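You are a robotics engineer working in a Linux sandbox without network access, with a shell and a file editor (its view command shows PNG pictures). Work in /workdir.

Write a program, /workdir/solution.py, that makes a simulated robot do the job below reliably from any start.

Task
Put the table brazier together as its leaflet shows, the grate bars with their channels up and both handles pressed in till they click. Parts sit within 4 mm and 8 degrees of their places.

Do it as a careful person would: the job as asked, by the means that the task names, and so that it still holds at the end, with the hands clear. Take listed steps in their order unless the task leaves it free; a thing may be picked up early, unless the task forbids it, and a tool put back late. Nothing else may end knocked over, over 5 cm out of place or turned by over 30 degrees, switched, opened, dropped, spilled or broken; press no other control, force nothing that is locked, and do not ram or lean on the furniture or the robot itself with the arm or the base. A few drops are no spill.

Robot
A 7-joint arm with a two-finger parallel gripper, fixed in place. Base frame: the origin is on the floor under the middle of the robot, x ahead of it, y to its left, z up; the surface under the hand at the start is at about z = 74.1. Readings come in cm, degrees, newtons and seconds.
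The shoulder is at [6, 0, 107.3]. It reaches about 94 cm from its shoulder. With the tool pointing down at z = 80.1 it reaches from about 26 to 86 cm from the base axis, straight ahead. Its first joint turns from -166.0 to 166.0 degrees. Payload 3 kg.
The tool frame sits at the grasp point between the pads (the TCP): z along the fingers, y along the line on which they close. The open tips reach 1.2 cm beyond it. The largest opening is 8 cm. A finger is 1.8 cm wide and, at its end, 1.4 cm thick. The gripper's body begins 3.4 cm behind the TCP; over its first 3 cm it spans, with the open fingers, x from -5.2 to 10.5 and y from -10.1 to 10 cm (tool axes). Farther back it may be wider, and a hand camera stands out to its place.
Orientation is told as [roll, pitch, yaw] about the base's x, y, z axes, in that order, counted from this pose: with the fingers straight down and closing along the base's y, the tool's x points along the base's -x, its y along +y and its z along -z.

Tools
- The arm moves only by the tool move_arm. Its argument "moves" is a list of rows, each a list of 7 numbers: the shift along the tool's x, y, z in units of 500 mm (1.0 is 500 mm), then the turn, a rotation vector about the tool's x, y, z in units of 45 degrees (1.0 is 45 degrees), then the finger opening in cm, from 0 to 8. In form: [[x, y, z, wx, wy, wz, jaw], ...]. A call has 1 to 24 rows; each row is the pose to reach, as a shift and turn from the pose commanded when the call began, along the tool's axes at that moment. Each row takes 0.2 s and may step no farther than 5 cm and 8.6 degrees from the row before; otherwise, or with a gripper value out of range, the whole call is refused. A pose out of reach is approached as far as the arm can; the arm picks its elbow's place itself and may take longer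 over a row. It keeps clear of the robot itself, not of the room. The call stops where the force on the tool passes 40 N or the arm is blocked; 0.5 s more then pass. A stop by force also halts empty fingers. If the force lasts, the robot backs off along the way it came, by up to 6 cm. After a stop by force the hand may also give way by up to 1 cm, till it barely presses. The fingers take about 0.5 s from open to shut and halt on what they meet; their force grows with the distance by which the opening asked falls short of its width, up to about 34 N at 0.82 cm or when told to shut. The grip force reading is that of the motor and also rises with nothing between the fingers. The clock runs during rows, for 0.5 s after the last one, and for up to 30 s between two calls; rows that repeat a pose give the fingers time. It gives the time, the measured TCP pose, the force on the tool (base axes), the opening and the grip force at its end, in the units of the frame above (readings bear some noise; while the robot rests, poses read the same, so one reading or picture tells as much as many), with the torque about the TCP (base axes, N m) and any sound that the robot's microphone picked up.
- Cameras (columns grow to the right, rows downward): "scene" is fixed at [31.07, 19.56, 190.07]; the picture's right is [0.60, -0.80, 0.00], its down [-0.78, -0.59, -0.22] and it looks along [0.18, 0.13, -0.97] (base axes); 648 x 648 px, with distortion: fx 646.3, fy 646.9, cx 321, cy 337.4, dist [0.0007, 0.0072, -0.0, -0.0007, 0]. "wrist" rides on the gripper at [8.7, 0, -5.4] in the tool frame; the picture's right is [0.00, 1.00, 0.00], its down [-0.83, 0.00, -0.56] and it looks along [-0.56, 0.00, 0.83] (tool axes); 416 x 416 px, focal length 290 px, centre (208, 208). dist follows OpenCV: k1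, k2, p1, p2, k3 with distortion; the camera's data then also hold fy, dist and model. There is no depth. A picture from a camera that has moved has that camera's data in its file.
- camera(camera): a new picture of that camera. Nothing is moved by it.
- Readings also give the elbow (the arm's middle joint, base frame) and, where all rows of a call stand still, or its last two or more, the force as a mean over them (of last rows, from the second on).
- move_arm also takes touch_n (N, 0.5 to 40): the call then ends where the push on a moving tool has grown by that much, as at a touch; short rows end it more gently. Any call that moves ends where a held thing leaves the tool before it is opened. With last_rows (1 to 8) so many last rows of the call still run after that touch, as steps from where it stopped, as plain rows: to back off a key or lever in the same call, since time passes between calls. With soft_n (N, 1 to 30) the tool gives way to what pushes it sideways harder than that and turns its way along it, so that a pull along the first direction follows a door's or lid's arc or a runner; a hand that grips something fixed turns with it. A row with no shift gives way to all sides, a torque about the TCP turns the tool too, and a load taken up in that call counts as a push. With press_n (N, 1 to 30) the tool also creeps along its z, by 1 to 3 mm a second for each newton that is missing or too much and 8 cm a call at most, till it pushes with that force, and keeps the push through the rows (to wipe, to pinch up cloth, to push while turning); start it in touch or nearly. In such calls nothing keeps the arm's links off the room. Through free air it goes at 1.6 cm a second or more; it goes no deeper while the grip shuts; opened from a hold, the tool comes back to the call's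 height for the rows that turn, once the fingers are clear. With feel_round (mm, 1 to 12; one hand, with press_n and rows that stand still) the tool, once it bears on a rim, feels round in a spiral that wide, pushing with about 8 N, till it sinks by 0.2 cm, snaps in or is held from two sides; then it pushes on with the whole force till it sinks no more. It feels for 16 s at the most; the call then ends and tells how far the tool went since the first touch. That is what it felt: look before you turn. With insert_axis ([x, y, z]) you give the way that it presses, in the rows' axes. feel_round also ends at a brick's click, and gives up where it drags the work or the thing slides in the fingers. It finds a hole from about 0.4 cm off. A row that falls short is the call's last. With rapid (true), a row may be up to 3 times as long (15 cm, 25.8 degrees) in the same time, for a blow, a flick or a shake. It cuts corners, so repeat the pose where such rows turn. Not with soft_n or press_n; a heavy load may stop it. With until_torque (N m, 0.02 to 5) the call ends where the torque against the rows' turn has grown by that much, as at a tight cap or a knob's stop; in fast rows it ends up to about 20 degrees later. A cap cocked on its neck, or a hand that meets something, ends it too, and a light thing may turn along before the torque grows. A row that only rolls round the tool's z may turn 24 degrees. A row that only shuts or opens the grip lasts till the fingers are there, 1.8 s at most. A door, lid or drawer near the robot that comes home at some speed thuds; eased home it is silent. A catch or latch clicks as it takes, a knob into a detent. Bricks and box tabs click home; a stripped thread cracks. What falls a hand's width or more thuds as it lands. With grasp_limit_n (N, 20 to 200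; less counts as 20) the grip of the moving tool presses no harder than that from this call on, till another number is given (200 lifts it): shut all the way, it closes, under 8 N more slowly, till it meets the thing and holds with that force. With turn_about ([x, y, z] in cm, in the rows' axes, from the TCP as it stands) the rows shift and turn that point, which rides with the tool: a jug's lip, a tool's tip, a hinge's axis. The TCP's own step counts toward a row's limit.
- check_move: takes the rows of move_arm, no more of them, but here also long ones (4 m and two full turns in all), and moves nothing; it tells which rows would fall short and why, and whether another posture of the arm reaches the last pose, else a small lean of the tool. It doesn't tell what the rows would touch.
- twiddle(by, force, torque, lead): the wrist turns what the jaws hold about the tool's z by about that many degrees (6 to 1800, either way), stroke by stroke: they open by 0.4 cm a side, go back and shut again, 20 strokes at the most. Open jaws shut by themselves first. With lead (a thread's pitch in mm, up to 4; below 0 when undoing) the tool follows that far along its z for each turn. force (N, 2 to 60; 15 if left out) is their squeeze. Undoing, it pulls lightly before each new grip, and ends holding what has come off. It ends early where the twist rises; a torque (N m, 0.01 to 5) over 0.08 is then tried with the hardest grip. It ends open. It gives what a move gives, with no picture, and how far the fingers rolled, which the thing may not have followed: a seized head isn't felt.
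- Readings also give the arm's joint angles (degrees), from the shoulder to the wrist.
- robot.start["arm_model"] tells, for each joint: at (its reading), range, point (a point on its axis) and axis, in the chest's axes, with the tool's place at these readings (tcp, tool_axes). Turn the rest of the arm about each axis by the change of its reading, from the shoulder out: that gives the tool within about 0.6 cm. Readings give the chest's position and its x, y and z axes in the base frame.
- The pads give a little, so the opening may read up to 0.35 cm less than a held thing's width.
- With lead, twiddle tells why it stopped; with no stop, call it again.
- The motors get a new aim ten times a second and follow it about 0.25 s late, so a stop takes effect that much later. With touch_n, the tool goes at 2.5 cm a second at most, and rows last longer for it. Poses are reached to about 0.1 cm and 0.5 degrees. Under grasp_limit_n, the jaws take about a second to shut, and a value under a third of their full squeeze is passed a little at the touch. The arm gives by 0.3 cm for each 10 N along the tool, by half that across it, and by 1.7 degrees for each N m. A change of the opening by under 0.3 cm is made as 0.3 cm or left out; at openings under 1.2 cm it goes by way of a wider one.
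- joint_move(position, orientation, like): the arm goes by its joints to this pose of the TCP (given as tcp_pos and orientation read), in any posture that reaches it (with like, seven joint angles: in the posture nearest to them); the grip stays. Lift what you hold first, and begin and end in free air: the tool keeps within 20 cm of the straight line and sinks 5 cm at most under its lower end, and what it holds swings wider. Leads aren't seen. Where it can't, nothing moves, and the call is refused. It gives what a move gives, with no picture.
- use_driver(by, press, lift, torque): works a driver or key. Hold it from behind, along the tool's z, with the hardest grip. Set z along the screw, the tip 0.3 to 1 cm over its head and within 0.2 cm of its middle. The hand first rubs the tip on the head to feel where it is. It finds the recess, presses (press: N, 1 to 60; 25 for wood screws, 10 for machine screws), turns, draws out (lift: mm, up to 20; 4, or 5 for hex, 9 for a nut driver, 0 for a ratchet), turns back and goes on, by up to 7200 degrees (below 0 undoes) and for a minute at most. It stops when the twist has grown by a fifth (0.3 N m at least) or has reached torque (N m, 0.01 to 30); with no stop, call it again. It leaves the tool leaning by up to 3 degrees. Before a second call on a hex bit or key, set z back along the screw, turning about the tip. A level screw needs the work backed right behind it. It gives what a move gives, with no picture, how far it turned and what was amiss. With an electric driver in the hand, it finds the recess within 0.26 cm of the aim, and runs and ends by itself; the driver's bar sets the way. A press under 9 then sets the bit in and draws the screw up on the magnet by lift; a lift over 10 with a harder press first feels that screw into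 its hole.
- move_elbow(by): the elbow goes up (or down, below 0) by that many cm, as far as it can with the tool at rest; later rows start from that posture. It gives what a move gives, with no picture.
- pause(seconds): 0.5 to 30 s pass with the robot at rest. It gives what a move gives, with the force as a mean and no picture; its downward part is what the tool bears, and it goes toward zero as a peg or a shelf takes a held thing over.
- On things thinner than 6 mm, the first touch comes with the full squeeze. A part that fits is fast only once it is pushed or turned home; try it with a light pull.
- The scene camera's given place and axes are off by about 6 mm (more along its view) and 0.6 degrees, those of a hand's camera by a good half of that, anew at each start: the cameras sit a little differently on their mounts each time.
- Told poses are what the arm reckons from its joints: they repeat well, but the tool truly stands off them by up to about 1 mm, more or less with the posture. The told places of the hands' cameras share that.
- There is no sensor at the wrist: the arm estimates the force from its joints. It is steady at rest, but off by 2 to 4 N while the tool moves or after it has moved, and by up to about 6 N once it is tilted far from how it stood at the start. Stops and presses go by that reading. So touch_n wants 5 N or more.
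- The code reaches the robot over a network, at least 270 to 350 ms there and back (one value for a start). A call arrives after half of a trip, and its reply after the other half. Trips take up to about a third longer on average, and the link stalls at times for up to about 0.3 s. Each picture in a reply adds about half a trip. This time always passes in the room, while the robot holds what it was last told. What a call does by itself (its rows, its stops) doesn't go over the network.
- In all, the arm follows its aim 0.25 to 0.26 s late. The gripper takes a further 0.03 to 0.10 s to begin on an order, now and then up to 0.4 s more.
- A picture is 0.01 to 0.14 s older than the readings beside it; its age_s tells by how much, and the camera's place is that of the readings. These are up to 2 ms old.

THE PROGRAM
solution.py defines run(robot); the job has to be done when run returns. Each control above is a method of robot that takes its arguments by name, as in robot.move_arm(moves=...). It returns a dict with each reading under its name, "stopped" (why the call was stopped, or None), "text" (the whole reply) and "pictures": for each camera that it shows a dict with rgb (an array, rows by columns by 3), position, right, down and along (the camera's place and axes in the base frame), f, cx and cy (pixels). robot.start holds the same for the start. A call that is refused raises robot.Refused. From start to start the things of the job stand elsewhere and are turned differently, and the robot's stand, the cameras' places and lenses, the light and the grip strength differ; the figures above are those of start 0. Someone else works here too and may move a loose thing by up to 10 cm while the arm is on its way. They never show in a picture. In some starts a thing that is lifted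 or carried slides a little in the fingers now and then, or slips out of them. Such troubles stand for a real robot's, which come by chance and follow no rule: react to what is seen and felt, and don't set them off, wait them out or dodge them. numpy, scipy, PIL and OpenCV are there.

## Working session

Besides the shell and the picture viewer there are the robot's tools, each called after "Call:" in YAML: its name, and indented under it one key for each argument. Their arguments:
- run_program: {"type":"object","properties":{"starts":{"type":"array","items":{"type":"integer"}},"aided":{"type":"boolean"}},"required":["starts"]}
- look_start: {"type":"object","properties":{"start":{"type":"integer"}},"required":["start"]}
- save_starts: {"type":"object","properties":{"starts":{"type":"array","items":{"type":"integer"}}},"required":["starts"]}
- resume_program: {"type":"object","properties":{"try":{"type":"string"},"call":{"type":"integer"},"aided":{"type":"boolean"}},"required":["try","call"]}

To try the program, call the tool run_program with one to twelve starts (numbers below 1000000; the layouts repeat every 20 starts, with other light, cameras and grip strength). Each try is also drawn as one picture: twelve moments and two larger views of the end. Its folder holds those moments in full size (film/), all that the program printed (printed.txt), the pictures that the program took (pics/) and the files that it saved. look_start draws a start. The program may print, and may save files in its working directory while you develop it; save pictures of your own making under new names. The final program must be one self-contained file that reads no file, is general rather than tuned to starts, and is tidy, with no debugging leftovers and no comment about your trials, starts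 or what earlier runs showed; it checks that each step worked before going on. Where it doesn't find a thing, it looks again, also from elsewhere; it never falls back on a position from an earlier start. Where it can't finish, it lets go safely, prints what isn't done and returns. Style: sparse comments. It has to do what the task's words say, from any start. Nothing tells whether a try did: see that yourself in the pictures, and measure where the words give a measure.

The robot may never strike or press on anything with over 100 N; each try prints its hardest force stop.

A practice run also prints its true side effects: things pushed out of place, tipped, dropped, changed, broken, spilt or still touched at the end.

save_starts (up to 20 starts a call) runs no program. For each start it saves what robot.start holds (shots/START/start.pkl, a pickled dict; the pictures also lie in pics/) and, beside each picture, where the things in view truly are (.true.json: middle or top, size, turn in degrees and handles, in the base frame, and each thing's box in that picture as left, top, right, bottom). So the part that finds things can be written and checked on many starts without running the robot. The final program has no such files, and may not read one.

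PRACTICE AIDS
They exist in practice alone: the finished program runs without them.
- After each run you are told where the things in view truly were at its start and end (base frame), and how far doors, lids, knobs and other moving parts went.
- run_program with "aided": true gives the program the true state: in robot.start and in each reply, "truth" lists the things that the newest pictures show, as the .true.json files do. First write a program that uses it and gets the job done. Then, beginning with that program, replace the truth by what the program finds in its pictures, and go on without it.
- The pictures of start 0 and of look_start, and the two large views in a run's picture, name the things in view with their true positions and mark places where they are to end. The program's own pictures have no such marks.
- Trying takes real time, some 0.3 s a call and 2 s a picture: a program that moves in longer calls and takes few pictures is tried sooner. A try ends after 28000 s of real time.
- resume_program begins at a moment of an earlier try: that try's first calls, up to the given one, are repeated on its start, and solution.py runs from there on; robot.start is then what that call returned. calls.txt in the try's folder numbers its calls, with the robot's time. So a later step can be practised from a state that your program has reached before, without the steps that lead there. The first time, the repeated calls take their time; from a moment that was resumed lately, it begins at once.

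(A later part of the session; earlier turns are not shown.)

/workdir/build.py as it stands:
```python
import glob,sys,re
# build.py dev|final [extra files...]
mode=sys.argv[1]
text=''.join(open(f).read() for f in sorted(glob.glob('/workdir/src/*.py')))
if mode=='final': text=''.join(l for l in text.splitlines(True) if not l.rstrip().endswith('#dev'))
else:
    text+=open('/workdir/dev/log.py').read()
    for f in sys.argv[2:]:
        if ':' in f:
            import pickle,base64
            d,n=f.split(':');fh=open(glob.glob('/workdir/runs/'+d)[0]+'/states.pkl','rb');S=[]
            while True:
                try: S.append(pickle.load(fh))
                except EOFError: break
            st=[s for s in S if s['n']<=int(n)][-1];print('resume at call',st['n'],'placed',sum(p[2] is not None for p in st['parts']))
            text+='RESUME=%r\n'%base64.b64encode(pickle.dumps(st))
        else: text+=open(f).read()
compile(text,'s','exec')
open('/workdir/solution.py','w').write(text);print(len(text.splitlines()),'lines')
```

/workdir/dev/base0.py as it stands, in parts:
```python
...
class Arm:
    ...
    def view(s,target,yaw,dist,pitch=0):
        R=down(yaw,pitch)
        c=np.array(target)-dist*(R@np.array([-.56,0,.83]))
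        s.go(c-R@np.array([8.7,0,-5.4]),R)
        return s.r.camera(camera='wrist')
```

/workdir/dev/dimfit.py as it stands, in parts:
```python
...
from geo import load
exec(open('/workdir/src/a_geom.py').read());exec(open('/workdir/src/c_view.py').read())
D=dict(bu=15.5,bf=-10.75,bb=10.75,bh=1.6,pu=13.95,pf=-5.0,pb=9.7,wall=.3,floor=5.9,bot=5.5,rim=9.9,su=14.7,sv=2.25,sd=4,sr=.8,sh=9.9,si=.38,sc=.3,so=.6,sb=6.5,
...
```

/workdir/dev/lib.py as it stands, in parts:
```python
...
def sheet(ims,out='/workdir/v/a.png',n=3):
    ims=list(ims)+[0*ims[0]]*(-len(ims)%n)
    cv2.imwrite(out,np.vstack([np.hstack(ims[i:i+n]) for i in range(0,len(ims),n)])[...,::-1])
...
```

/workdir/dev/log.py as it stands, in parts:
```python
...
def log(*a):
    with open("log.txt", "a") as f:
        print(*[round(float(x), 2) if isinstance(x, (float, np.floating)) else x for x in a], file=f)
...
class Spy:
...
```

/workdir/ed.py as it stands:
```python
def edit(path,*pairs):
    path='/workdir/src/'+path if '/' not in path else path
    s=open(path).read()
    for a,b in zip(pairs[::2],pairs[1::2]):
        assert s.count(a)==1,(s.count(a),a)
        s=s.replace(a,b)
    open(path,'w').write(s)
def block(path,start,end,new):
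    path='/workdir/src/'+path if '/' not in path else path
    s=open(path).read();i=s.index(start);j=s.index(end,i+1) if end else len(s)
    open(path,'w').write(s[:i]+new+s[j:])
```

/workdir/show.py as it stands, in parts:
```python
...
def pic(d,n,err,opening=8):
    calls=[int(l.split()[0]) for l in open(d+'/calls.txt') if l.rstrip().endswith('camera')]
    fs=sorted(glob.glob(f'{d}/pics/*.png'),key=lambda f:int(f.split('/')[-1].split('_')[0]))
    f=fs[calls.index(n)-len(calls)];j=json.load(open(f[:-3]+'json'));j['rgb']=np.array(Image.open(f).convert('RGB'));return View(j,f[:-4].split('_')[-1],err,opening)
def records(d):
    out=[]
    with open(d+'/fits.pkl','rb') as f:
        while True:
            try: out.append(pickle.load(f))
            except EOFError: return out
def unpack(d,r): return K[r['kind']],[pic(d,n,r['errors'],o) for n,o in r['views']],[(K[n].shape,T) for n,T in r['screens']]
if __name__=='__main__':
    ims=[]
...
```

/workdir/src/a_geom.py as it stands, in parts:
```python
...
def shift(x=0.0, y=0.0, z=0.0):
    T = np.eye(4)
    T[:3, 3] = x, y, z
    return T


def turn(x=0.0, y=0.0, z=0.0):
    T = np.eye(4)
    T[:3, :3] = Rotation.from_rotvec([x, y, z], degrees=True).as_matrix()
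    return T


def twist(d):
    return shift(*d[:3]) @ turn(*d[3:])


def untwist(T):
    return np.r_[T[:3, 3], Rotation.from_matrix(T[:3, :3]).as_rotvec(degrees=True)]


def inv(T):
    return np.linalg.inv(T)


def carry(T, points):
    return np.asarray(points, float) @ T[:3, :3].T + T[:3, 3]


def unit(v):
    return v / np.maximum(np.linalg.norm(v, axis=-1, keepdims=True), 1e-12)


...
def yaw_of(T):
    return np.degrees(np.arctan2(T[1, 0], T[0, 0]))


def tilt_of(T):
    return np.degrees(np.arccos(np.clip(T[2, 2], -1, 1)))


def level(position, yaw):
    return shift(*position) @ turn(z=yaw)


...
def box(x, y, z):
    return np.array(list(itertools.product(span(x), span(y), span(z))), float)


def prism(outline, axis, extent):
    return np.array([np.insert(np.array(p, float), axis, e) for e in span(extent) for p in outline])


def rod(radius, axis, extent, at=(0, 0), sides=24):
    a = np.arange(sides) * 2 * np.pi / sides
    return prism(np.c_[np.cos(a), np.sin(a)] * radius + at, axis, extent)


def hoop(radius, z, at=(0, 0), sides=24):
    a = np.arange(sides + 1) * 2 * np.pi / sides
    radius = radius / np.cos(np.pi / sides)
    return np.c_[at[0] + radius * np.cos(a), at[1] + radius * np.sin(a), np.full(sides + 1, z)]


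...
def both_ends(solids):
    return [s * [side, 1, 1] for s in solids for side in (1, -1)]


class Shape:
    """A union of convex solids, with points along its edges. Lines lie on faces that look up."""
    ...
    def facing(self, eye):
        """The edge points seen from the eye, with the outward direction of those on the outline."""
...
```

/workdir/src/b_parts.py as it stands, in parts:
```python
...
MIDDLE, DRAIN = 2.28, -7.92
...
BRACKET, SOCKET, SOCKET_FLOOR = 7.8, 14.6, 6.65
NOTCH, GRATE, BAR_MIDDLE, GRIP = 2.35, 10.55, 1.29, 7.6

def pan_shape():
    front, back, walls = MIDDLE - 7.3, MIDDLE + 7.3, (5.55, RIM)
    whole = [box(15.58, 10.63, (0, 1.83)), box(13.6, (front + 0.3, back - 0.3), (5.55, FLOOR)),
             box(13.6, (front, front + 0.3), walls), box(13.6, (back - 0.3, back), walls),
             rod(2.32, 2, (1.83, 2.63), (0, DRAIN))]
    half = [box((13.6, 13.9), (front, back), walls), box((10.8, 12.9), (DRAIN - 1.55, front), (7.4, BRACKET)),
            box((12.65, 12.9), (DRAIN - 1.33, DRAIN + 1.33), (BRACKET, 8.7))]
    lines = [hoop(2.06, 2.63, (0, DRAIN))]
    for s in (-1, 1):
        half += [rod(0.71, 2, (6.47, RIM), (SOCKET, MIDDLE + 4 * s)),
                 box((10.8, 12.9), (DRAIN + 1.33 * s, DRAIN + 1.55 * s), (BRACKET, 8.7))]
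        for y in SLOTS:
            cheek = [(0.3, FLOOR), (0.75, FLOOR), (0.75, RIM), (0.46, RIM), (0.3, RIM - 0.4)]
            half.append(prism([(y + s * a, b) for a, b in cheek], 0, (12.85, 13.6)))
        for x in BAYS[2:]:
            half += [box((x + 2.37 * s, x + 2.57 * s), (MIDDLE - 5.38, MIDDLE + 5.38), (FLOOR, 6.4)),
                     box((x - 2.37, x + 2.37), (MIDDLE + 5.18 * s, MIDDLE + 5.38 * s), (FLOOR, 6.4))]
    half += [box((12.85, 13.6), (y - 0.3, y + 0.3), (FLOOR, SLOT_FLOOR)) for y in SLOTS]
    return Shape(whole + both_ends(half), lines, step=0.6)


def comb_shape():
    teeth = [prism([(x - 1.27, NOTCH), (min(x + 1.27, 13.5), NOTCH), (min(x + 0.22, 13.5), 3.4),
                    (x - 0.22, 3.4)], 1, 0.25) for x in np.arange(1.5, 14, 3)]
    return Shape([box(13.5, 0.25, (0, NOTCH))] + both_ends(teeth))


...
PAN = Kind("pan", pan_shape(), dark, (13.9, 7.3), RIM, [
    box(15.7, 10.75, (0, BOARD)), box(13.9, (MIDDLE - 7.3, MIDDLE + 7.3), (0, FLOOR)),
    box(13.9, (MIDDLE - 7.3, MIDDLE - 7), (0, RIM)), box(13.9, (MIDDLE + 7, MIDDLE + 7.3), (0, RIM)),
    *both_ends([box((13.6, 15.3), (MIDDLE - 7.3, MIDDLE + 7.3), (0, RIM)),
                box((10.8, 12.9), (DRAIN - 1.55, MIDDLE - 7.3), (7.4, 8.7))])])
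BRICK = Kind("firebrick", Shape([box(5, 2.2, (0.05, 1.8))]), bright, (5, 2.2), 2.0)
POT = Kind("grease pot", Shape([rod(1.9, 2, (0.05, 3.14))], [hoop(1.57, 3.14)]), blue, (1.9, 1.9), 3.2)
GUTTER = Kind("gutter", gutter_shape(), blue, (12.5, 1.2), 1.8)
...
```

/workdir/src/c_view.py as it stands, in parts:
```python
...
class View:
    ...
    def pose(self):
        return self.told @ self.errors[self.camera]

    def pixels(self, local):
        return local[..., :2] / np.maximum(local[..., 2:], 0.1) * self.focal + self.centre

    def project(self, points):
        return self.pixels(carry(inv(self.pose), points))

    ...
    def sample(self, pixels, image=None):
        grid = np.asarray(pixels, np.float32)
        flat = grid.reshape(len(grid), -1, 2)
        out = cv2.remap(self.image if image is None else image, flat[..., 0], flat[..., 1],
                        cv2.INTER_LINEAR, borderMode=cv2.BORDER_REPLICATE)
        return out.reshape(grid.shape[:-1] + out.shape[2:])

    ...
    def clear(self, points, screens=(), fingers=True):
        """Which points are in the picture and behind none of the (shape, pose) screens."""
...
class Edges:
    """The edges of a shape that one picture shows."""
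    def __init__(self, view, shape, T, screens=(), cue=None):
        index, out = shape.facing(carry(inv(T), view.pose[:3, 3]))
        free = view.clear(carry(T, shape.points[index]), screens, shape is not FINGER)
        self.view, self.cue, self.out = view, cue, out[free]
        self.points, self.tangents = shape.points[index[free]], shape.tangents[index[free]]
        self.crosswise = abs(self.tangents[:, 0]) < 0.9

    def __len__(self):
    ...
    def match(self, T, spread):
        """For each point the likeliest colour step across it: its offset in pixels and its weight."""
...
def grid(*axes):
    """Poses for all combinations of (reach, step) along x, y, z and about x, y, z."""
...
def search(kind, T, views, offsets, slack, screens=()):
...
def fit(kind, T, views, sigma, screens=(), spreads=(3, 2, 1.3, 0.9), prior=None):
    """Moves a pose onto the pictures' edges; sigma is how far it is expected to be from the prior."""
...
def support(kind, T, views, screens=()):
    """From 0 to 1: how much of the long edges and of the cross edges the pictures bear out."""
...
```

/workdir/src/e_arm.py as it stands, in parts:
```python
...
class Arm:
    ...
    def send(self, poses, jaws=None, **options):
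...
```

View /workdir/runs/005_start2/film.png

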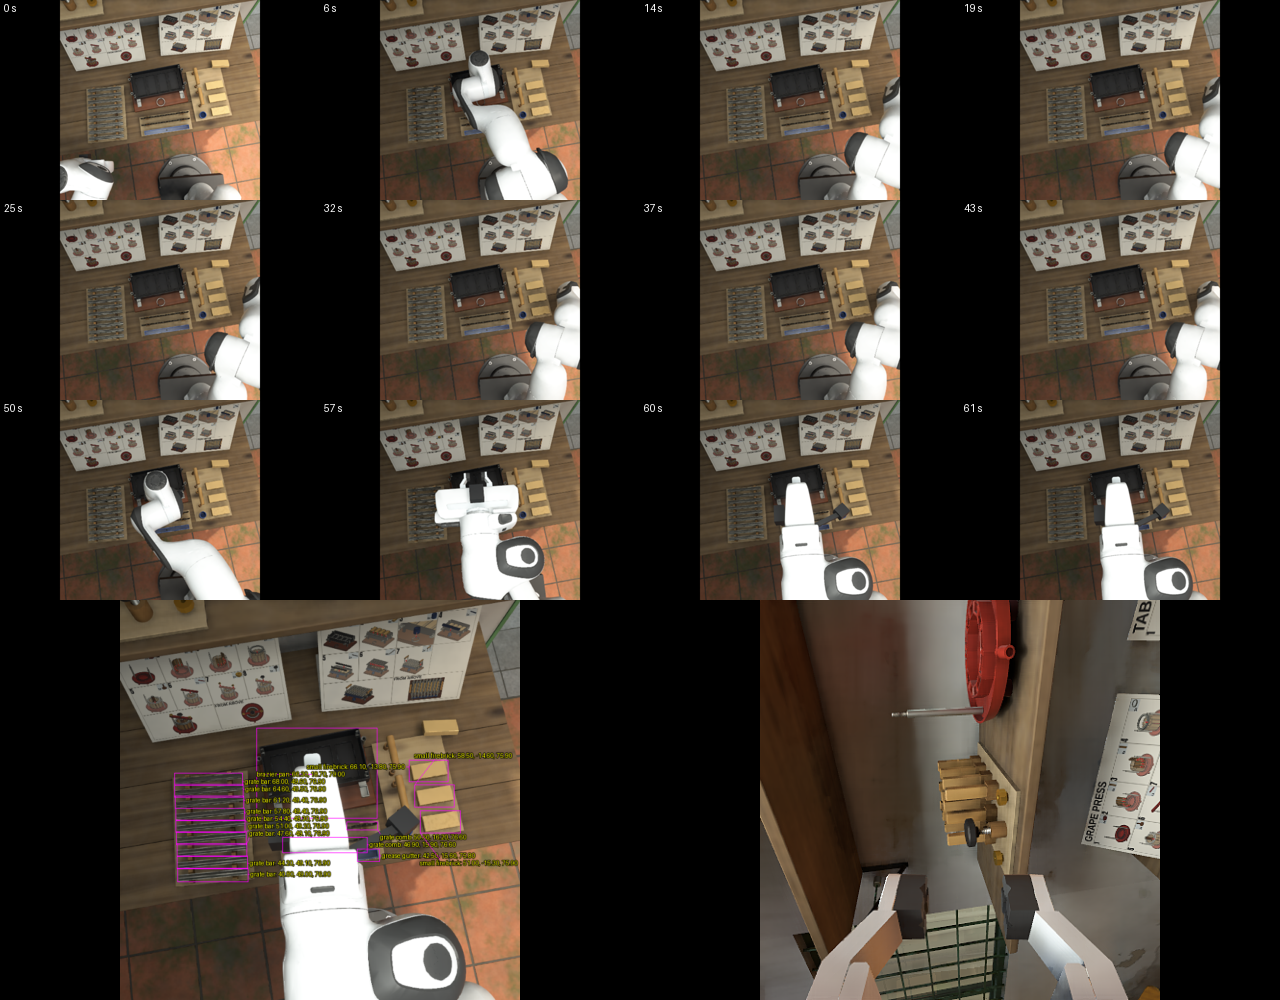

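```bash
cd /workdir && cat > t14.py <<'E'
import sys;A=sys.argv[1:];sys.argv=sys.argv[:1]
src=open('show.py').read().split("if __name__")[0];exec(src)
VS=[]
for d in glob.glob('/workdir/runs/015*'):
    R=records(d);r=[x for x in R if x['tag']=='pan'][0];P=r['before'];err=r['errors']
    calls=[int(l.split()[0]) for l in open(d+'/calls.txt') if l.rstrip().endswith('camera')]
    VS+=[(pic(d,n,err),P) for n in calls if n<=26]
ims=[];k=70
for cx,cy,z in eval(A[0]):
    xs=cx+np.arange(-3,3,1/k);ys=cy-np.arange(-3,3,1/k);X,Y=np.meshgrid(xs,ys);acc=0;W=0
    for v,P in VS:
        c=carry(P,[[cx,cy,z]]);dist=np.linalg.norm(c[0]-v.pose[:3,3])
        if dist<36 and v.clear(carry(P,[[cx+a,cy+b,z+1] for a in(-1.5,0,1.5) for b in(-2,0,2)]),[(PAN.shape,P)]).all():
            im=v.sample(v.project(carry(P,np.dstack([X,Y,0*X+z]))),v.rgb.astype(np.float32));acc=acc+im;W+=1
    im=(255*(acc/W/255)**.6).astype(np.uint8)
    for y in np.arange(np.ceil(ys.min()),ys.max()):
        j=int(round((ys[0]-y)*k));cv2.line(im,(0,j),(440,j),(255,0,0));cv2.putText(im,'%d'%round(y),(10,j-2),0,.5,(255,255,0))
    for x in np.arange(np.ceil(xs.min()),xs.max()):
        j=int(round((x-xs[0])*k));cv2.line(im,(j,0),(j,600),(255,0,0));cv2.putText(im,'%d'%x,(j,12),0,.5,(255,255,0))
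    ims.append(im);print(W)
sheet(ims,n=len(ims))
E
python3 t14.py '[(0,-8,2.63),(12,-8,8.7),(-12,-8,8.7)]'
```

```text
32
24
11
```

View /workdir/v/a.png

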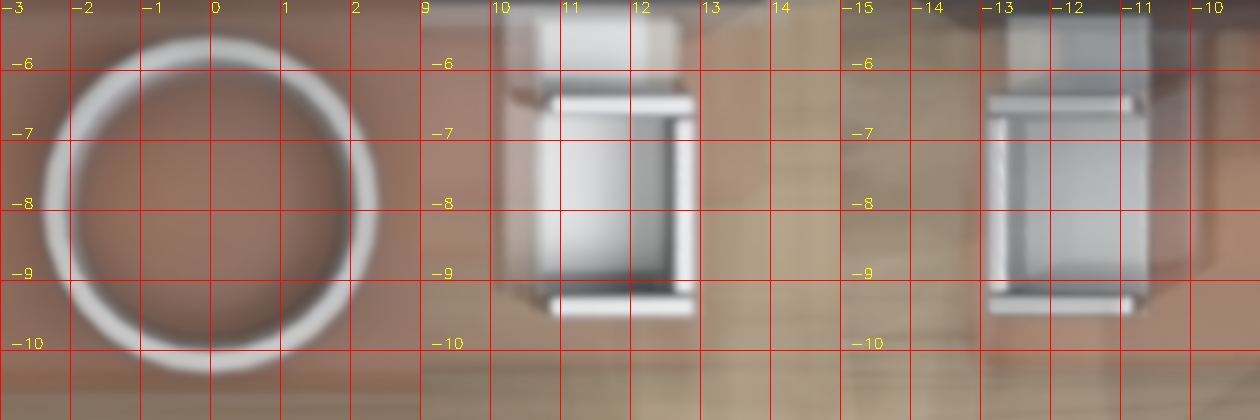

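```bash
cd /workdir && cat > dev/e5.py <<'E'
def run(robot):
    robot=Spy(robot);arm=Arm(robot);arm.jaw=0
    log(arm.pose[:3,3])
    arm.send([arm.aim]*3,press_n=8,feel_round=2);log(arm.reading["text"][-420:])
    arm.send([arm.aim]*3,press_n=3,soft_n=3);log(arm.reading["text"][-200:])
    arm.send([arm.aim]*3)
E
python3 build.py dev dev/e5.py
```

```text
1319 lines
```

Call:
resume_program:
  try: "015_start25"
  call: 115
  aided: false

```text
start 25: the program ran to its end; ended at 245 s after 3 calls; force stops 0; side effects: bz cup is still touched; picture: runs/016_start25/film.png
truly, at the start (base frame, cm): brazier pan middle [66.2, 4.1, 78.7], turned -90.0 degrees; grate bar middle [50.8, 34.6, 76.6], turned 12.0 degrees; grate bar middle [54.1, 35.3, 76.6], turned 12.0 degrees; grate bar middle [57.5, 36.0, 76.6], turned 12.0 degrees; grate bar middle [60.8, 36.7, 76.6], turned 12.0 degrees; grate bar middle [64.1, 37.4, 76.6], turned 12.0 degrees; grate bar middle [67.5, 38.2, 76.6], turned 12.0 degrees; grate bar middle [70.8, 38.9, 76.6], turned 12.0 degrees; grate bar middle [74.1, 39.6, 76.6], turned 12.0 degrees; grate bar middle [77.4, 40.3, 76.6], turned 12.0 degrees; grate comb middle [47.0, 4.3, 76.3], turned -88.0 degrees; grate comb middle [50.8, 4.4, 76.3], turned -88.0 degrees; grease gutter middle [42.6, 4.1, 75.5], turned -88.0 degrees; small firebrick middle [48.7, -30.3, 75.6], turned 2.0 degrees; small firebrick middle [56.3, -30.0, 75.6], turned 2.0 degrees; small firebrick middle [63.9, -29.7, 75.6], turned 2.0 degrees
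truly, at the end (base frame, cm): brazier pan middle [66.2, 4.1, 78.7], turned -90.0 degrees; grate bar middle [50.8, 34.6, 76.6], turned 12.0 degrees; grate bar middle [54.1, 35.3, 76.6], turned 12.0 degrees; grate bar middle [57.5, 36.0, 76.6], turned 12.0 degrees; grate bar middle [60.8, 36.7, 76.6], turned 12.0 degrees; grate bar middle [64.1, 37.4, 76.6], turned 12.0 degrees; grate bar middle [67.5, 38.2, 76.6], turned 12.0 degrees; grate bar middle [70.8, 38.9, 76.6], turned 12.0 degrees; grate bar middle [74.1, 39.6, 76.6], turned 12.0 degrees; grate bar middle [77.4, 40.3, 76.6], turned 12.0 degrees; grate comb middle [47.0, 4.3, 76.3], turned -88.0 degrees; grate comb middle [50.8, 4.4, 76.3], turned -88.0 degrees; grease gutter middle [42.6, 4.1, 75.5], turned -88.0 degrees; small firebrick middle [68.6, 13.5, 80.6], turned -90.0 degrees; small firebrick middle [68.5, -5.3, 80.6], turned -90.0 degrees; small firebrick middle [68.5, 7.3, 80.6], turned -90.0 degrees
```

```bash
cd /workdir && cat runs/016*/log.txt | sed 's/ q \[.*el [0-9]*//; s/  */ /g' | grep -v "^chest\|^elbow\|^joint" | cut -c1-330
```

```text
[58.38 4.08 79.3 ]
 mv#1 t241.6 n3 [58.55 4.03 78.77] [ 0.6 -13.3 -0.7] miss [-0.05 -0.05 0.55 -0.59 -0.5 0.48] F [-3.1 0.2 8.2] M [ 0.16 -0.08 0. ] jaw 0.0 3.65 25.3 {'press_n': 8, 'feel_round': 2} {'the tool went since the first touch': [0.19, -0.05, -0.53]}
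, 3.8, 7.1]
mean force: [-3.1, 0.16, 8.25]
torque: [0.16, -0.08, 0.0]
opening: 3.65
grip_force: 25.3
the tool went since the first touch: [0.19, -0.05, -0.53]
 mv#2 t243.1 n3 [58.52 4.01 78.78] [ 0.4 -13. -0.6] miss [ 0. -0.05 0.26 -0.12 0.05 0.15] F [-0. 3. 3.2] M [ 0.13 -0.08 -0.1 ] jaw 0.0 3.65 24.9 {'press_n': 3, 'soft_n': 3} 
.9]
 mv#3 t244.5 n3 [58.52 4.01 78.78] [ 0.4 -12.9 -0.6] miss [ 0. -0.02 0.13 -0.06 0.12 0.07] F [0.2 2.9 2.4] M [ 0.13 -0.08 -0.11] jaw 0.0 3.65 25.1 
```

```bash
cd /workdir && cat > t21.py <<'E'
import sys;A=sys.argv[1:];sys.argv=sys.argv[:1]
src=open('show.py').read().split("if __name__")[0];exec(src)
def brick(p):
    L,W,H,c=p[:4];return [np.vstack([box(L,W-c,(c,H-c)),box(L-c,W,(c,H-c)),box(L-c,W-c,(0,H))])],[]
def pot(p):
    R,r,H=p[:3];return [rod(R,2,(0,H))],[hoop(r,H)]
def gut(p):
    L,W,H,t,f,e=p[:6];return [box(L,W,(0,f))]+[box(L,((W-t)*s,W*s),(f,H)) for s in(-1,1)]+both_ends([box((L-e,L),W-t,(f,H))]),[]
def comb(p):
    W,N,H,a,b=p[:5];return [box(13.5,W,(0,N))]+both_ends([prism([(x-a,N),(min(x+a,13.5),N),(min(x+b,13.5),H),(x-b,H)],1,W) for x in np.arange(1.5,14,3)]),[]
for name,fn,p in (('firebrick',brick,[5,2.2,2,.13]),('grease pot',pot,[1.87,1.57,3.15]),('gutter',gut,[12.5,1.2,1.78,.29,.27,.29]),('comb',comb,[.25,2.35,3.4,1.27,.22])):
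    if A and name not in A: continue
    N=len(p);G=[];sig=[.1]*N
    for d in sorted(glob.glob('/workdir/runs/015*')):
        R=records(d);z0=[x for x in R if x['tag']=='pan'][0]['pose'][2,3]
        for r in [r for r in R if r['kind']==name and len(r['views'])==2 and tilt_of(r['pose'])<1.5 and abs(r['pose'][2,3]-z0-.9)<.2][:2]:
            k,vs,sc=unpack(d,r)
            if support(k,r['pose'],vs,sc)>.55:
                T=level([*r['pose'][:2,3],z0+.9],yaw_of(r['pose']));G.append((vs,len(p),T,sc));p+=[0]*6;sig+=[.3,.3,.02,2 if name=='comb' else .1,.1,2]
    p=np.array(p,float);p0=p.copy();sig=np.array(sig)
    for spread in(2,1.3,1,.8):
        S=Shape(*fn(p),step=.3);M=[]
        for vs,i,T0,sc in G:
            T=T0@twist(p[i:i+6])
            for v in vs:
                idx,_=S.facing(carry(inv(T),v.pose[:3,3]));idx=idx[v.clear(carry(T,S.points[idx]),sc)];e=Edges(v,S,T,sc);loc,nn,miss,w=e.match(T,spread)
                M.append((v,i,T0,idx,v.pixels(loc)+nn*miss[:,None],nn,np.sqrt(w)))
        def res(p):
            s,l=fn(p);c=np.vstack(s+l);r=S.rows;P=c[r[:,0].astype(int)]*(1-r[:,2:3])+c[r[:,1].astype(int)]*r[:,2:3]
            return np.concatenate([((v.project(carry(T0@twist(p[i:i+6]),P[idx]))-q)*nn).sum(1)*w for v,i,T0,idx,q,nn,w in M]+[(p-p0)/sig])
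        r=res(p);J=np.array([(res(p+1e-3*e)-r)/1e-3 for e in np.eye(len(p))]).T;p=p-np.linalg.lstsq(J,r,rcond=None)[0]
    print(name,len(G),np.sqrt((r**2).mean()).round(3),' '.join('%.3f'%x for x in p[:N]),p[N+2::6].mean().round(3))
E
python3 t21.py
```

```text
firebrick 15 0.373 5.017 2.208 1.977 0.135 0.005
grease pot 6 0.369 1.899 1.581 3.137 0.037
gutter 4 0.348 12.585 1.205 1.755 0.286 0.211 0.263 0.021
comb 7 0.299 0.247 2.416 3.484 1.268 0.222 0.001
```

```bash
cd /workdir && cp -r src src_v1 && python3 - <<'E'
from ed import *
edit('b_parts.py','Shape([box(5, 2.2, (0.05, 1.8))])','brick_shape()',
'def comb_shape():','''def brick_shape():
    return Shape([np.vstack([box(5, 2.07, (0.13, 1.85)), box(4.87, 2.2, (0.13, 1.85)), box(4.87, 2.07, (0, 1.98))])])


def comb_shape():''',
'Shape([rod(1.9, 2, (0.05, 3.14))], [hoop(1.57, 3.14)])','Shape([rod(1.9, 2, (0.05, 3.17))], [hoop(1.58, 3.17)])',
'= 2.35, 10.55','= 2.42, 10.55','13.5), 3.4),\n                    (x - 0.22, 3.4)]','13.5), 3.47),\n                    (x - 0.22, 3.47)]',
'rod(2.32, 2, (1.83, 2.63), (0, DRAIN))','rod(2.37, 2, (1.83, 2.63), (0, DRAIN))')
edit('c_view.py','''        self.crosswise = abs(self.tangents[:, 0]) < 0.9
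''','''        rays = unit(self.points - carry(inv(T), view.pose[:3, 3]))
        self.crosswise = abs((unit(np.cross(rays, self.tangents)) * unit(np.cross(rays, [1, 0, 0]))).sum(1)) < 0.9
''')
E
cat > t22.py <<'E'
import sys;A=sys.argv[1:];sys.argv=sys.argv[:1]
src=open('show.py').read().split("if __name__")[0];exec(src)
def track(kind,T,view,screens,pen):
    tool=view.tool;pinch=tool@shift(z=0.5)
    slides=pinch@shift(z=.45)@grid((0.3,0.1),0,(0.55,0.08),0,(9,1))@inv(pinch)@T
    starts=[T,search(kind,T,[view],inv(T)@slides,3,screens)]+[pinch@shift(z=z)@inv(pinch)@T for z in(.3,.6)]
    fits=[fit(kind,S,[view],[.15,.01,.15,.1,2,.1],screens,(4,2.5,1.5)) for S in starts]
    def merit(S):
        d=untwist(inv(pinch)@S@inv(T)@pinch)
        return support(kind,S,[view],screens)-pen*(abs(d[0])*3+abs(d[2])+3*max(0,-d[2])+abs(d[4])/8)
    return max(fits,key=merit)
rng=np.random.default_rng(0);res={}
for d in sorted(glob.glob('/workdir/runs/01[345]*')):
    R=records(d);last=None;cnt={}
    for r in R:
        if r['tag']=='refit': last=None
        if r['tag']=='hold' and last is None and r['kind']!='handle' and any(x['n']==r['n'] and x['tag']=='pan' for x in R):
            last=r;k,vs,_=unpack(d,r);v=vs[0];P=[x for x in R if x['n']==r['n'] and x['tag']=='pan'][0]['pose'];sc=[(PAN.shape,P)]
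            cnt[k]=cnt.get(k,0)+1
            if cnt[k]>3 or v.opening>2*k.half[1]+.03: continue
            cue=k.cue;line=''
            for c in(cue,None):
                k.cue=c;pinch=v.tool@shift(z=.5);D=lambda S,T:untwist(inv(pinch)@S@inv(T)@pinch)[[0,2,4]]
                T=track(k,r['before'],v,sc,.02);e=[D(track(k,pinch@shift(rng.normal()*.08,0,-z)@turn(y=a)@inv(pinch)@T,v,sc,.02),T) for z,a in((.5,0),(.3,-4),(.7,4))]
                line+=' | %s %.2f err %s'%(D(T,r['before']),support(k,T,[v],sc),abs(np.array(e)).max(0))
                res.setdefault((k.name,c is None),[]).append(np.r_[abs(D(T,r['before'])),abs(np.array(e)).max(0)])
            k.cue=cue
            if max((res[(k.name,b)][-1]/[.12,.2,1.5,.1,.15,1.5]).max() for b in(False,True))>1: print(d[14:],r['n'],k.name[-5:],line)
for k,v in res.items(): print(k,len(v),np.mean(v,0))
E
python3 t22.py | sed 's/  */ /g; s/\[ /[/g'
```

```text
013_start2 160 comb | [0.01 0.06 0.14] 0.48 err [0.19 0.4 6.64] | [0.01 0.07 0.11] 0.85 err [0. 0.01 0.02]
015_start25 55 brick | [0.12 -0.13 0.97] 0.61 err [0.01 0.01 0.05] | [0.24 -0.09 0.01] 0.65 err [0.05 0.11 1.5 ]
015_start40 36 brick | [0.05 0.55 0.6 ] 0.63 err [0.01 0.01 0.08] | [0.05 0.55 0.61] 0.66 err [0.04 0.04 0.3 ]
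015_start40 67 brick | [0.19 -0.06 0.75] 0.60 err [0.01 0.02 0.13] | [0.18 -0.05 0.73] 0.66 err [0.02 0.02 0.13]
015_start40 86 brick | [0.02 -0.09 0.82] 0.61 err [0.01 0.01 0.12] | [0.15 -0.04 -0.1 ] 0.66 err [0.03 0.15 1.76]
015_start40 171 comb | [0. 0.06 0.15] 0.40 err [0.1 0.93 14.42] | [0.01 0.05 0.29] 0.73 err [0.01 0.01 0.25]
015_start41 74 brick | [0.05 0.03 0.27] 0.61 err [0.17 0.05 0.71] | [0.05 0.04 0.26] 0.66 err [0.13 0.12 0.84]
015_start43 44 brick | [0.03 -0.01 0.26] 0.58 err [0.06 0.05 0.61] | [0.17 0.03 -0.44] 0.63 err [0.06 0.1 1.46]
015_start43 63 brick | [0.06 -0.03 0.3 ] 0.57 err [0.01 0.02 0.11] | [0.05 -0. 0.48] 0.63 err [0.15 0.1 0.69]
015_start43 82 brick | [0.05 0.01 0.11] 0.63 err [0.05 0.06 0.49] | [0. 0.07 -0.21] 0.69 err [0.18 0.14 1. ]
015_start43 137 e pot | [-0. 0. 0.] 0.00 err [0.07 0.7 4. ] | [-0. 0. 0.] 0.00 err [0.12 0.7 4. ]
015_start43 173 comb | [0. -0.04 0.41] 0.39 err [0.13 0.25 3.16] | [-0. -0.04 0.26] 0.71 err [0. 0. 0.11]
015_start43 192 comb | [0. 0.07 -0.03] 0.43 err [0.06 0.44 4.9 ] | [0.01 0.06 0.13] 0.78 err [0. 0. 0.11]
015_start44 36 brick | [0.17 0.03 -0.11] 0.60 err [0.11 0.01 0.96] | [0.18 0.04 -0.14] 0.70 err [0.12 0.01 0.99]
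015_start44 146 comb | [-0.03 0.06 0.11] 0.40 err [0.47 0.61 13.49] | [-0.03 0.05 0.18] 0.82 err [0. 0. 0.08]
015_start46 36 brick | [0.06 -0.03 0.27] 0.64 err [0.01 0.01 0.11] | [0.21 -0. -0.62] 0.69 err [0.08 0.13 1.67]
015_start46 55 brick | [0.15 -0.17 1.34] 0.64 err [0.02 0.02 0.1 ] | [0.14 -0.16 1.28] 0.69 err [0.02 0.02 0.06]
015_start46 140 e pot | [-0. 0. 0.] 0.00 err [0.06 0.69 4.1 ] | [-0. 0. 0.] 0.00 err [0.12 0.71 4.18]
015_start48 36 brick | [0.18 -0.01 -0.55] 0.61 err [0.07 0.09 1.42] | [0.18 -0.01 -0.54] 0.69 err [0.04 0.12 1.54]
015_start48 74 brick | [0.03 -0.04 0.27] 0.59 err [0.01 0.02 0.12] | [0.16 0.01 -0.49] 0.66 err [0.05 0.14 1.24]
015_start48 110 e pot | [-0. 0. -0.] 0.00 err [0.09 0.7 4. ] | [-0. 0. -0.] 0.00 err [0.11 0.7 4. ]
015_start7 36 brick | [0.12 0.42 1.33] 0.61 err [0.04 0.05 0.4 ] | [0.12 0.42 1.31] 0.66 err [0.04 0.05 0.37]
015_start7 55 brick | [0.1 -0. 0.8] 0.60 err [0.03 0.03 0.24] | [0.24 0.03 -0.15] 0.69 err [0.12 0.09 1.47]
015_start7 74 brick | [0.16 -0.11 1.06] 0.64 err [0.01 0.01 0.08] | [0.17 -0.12 1.09] 0.71 err [0.01 0.01 0.03]
015_start7 128 utter | [-0.02 0.16 2.37] 0.61 err [0. 0.01 0.07] | [-0.03 0.19 2.42] 0.81 err [0. 0.01 0.07]
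('comb', False) 8 [0.01 0.06 0.18 0.13 0.34 5.46]
('comb', True) 8 [0.01 0.06 0.15 0.01 0.01 0.13]
('grate bar', False) 12 [0.03 0.04 0.28 0. 0.04 0.42]
('grate bar', True) 12 [0.03 0.04 0.23 0. 0.02 0.14]
('firebrick', False) 23 [0.09 0.09 0.6 0.03 0.03 0.31]
('firebrick', True) 23 [0.12 0.09 0.56 0.05 0.07 0.7 ]
('grease pot', False) 8 [0. 0.01 0.1 0.03 0.27 1.55]
('grease pot', True) 8 [0.01 0.01 0.11 0.06 0.27 1.63]
('gutter', False) 4 [0.03 0.09 0.74 0. 0.02 0.21]
('gutter', True) 4 [0.03 0.09 0.73 0. 0.01 0.11]
```

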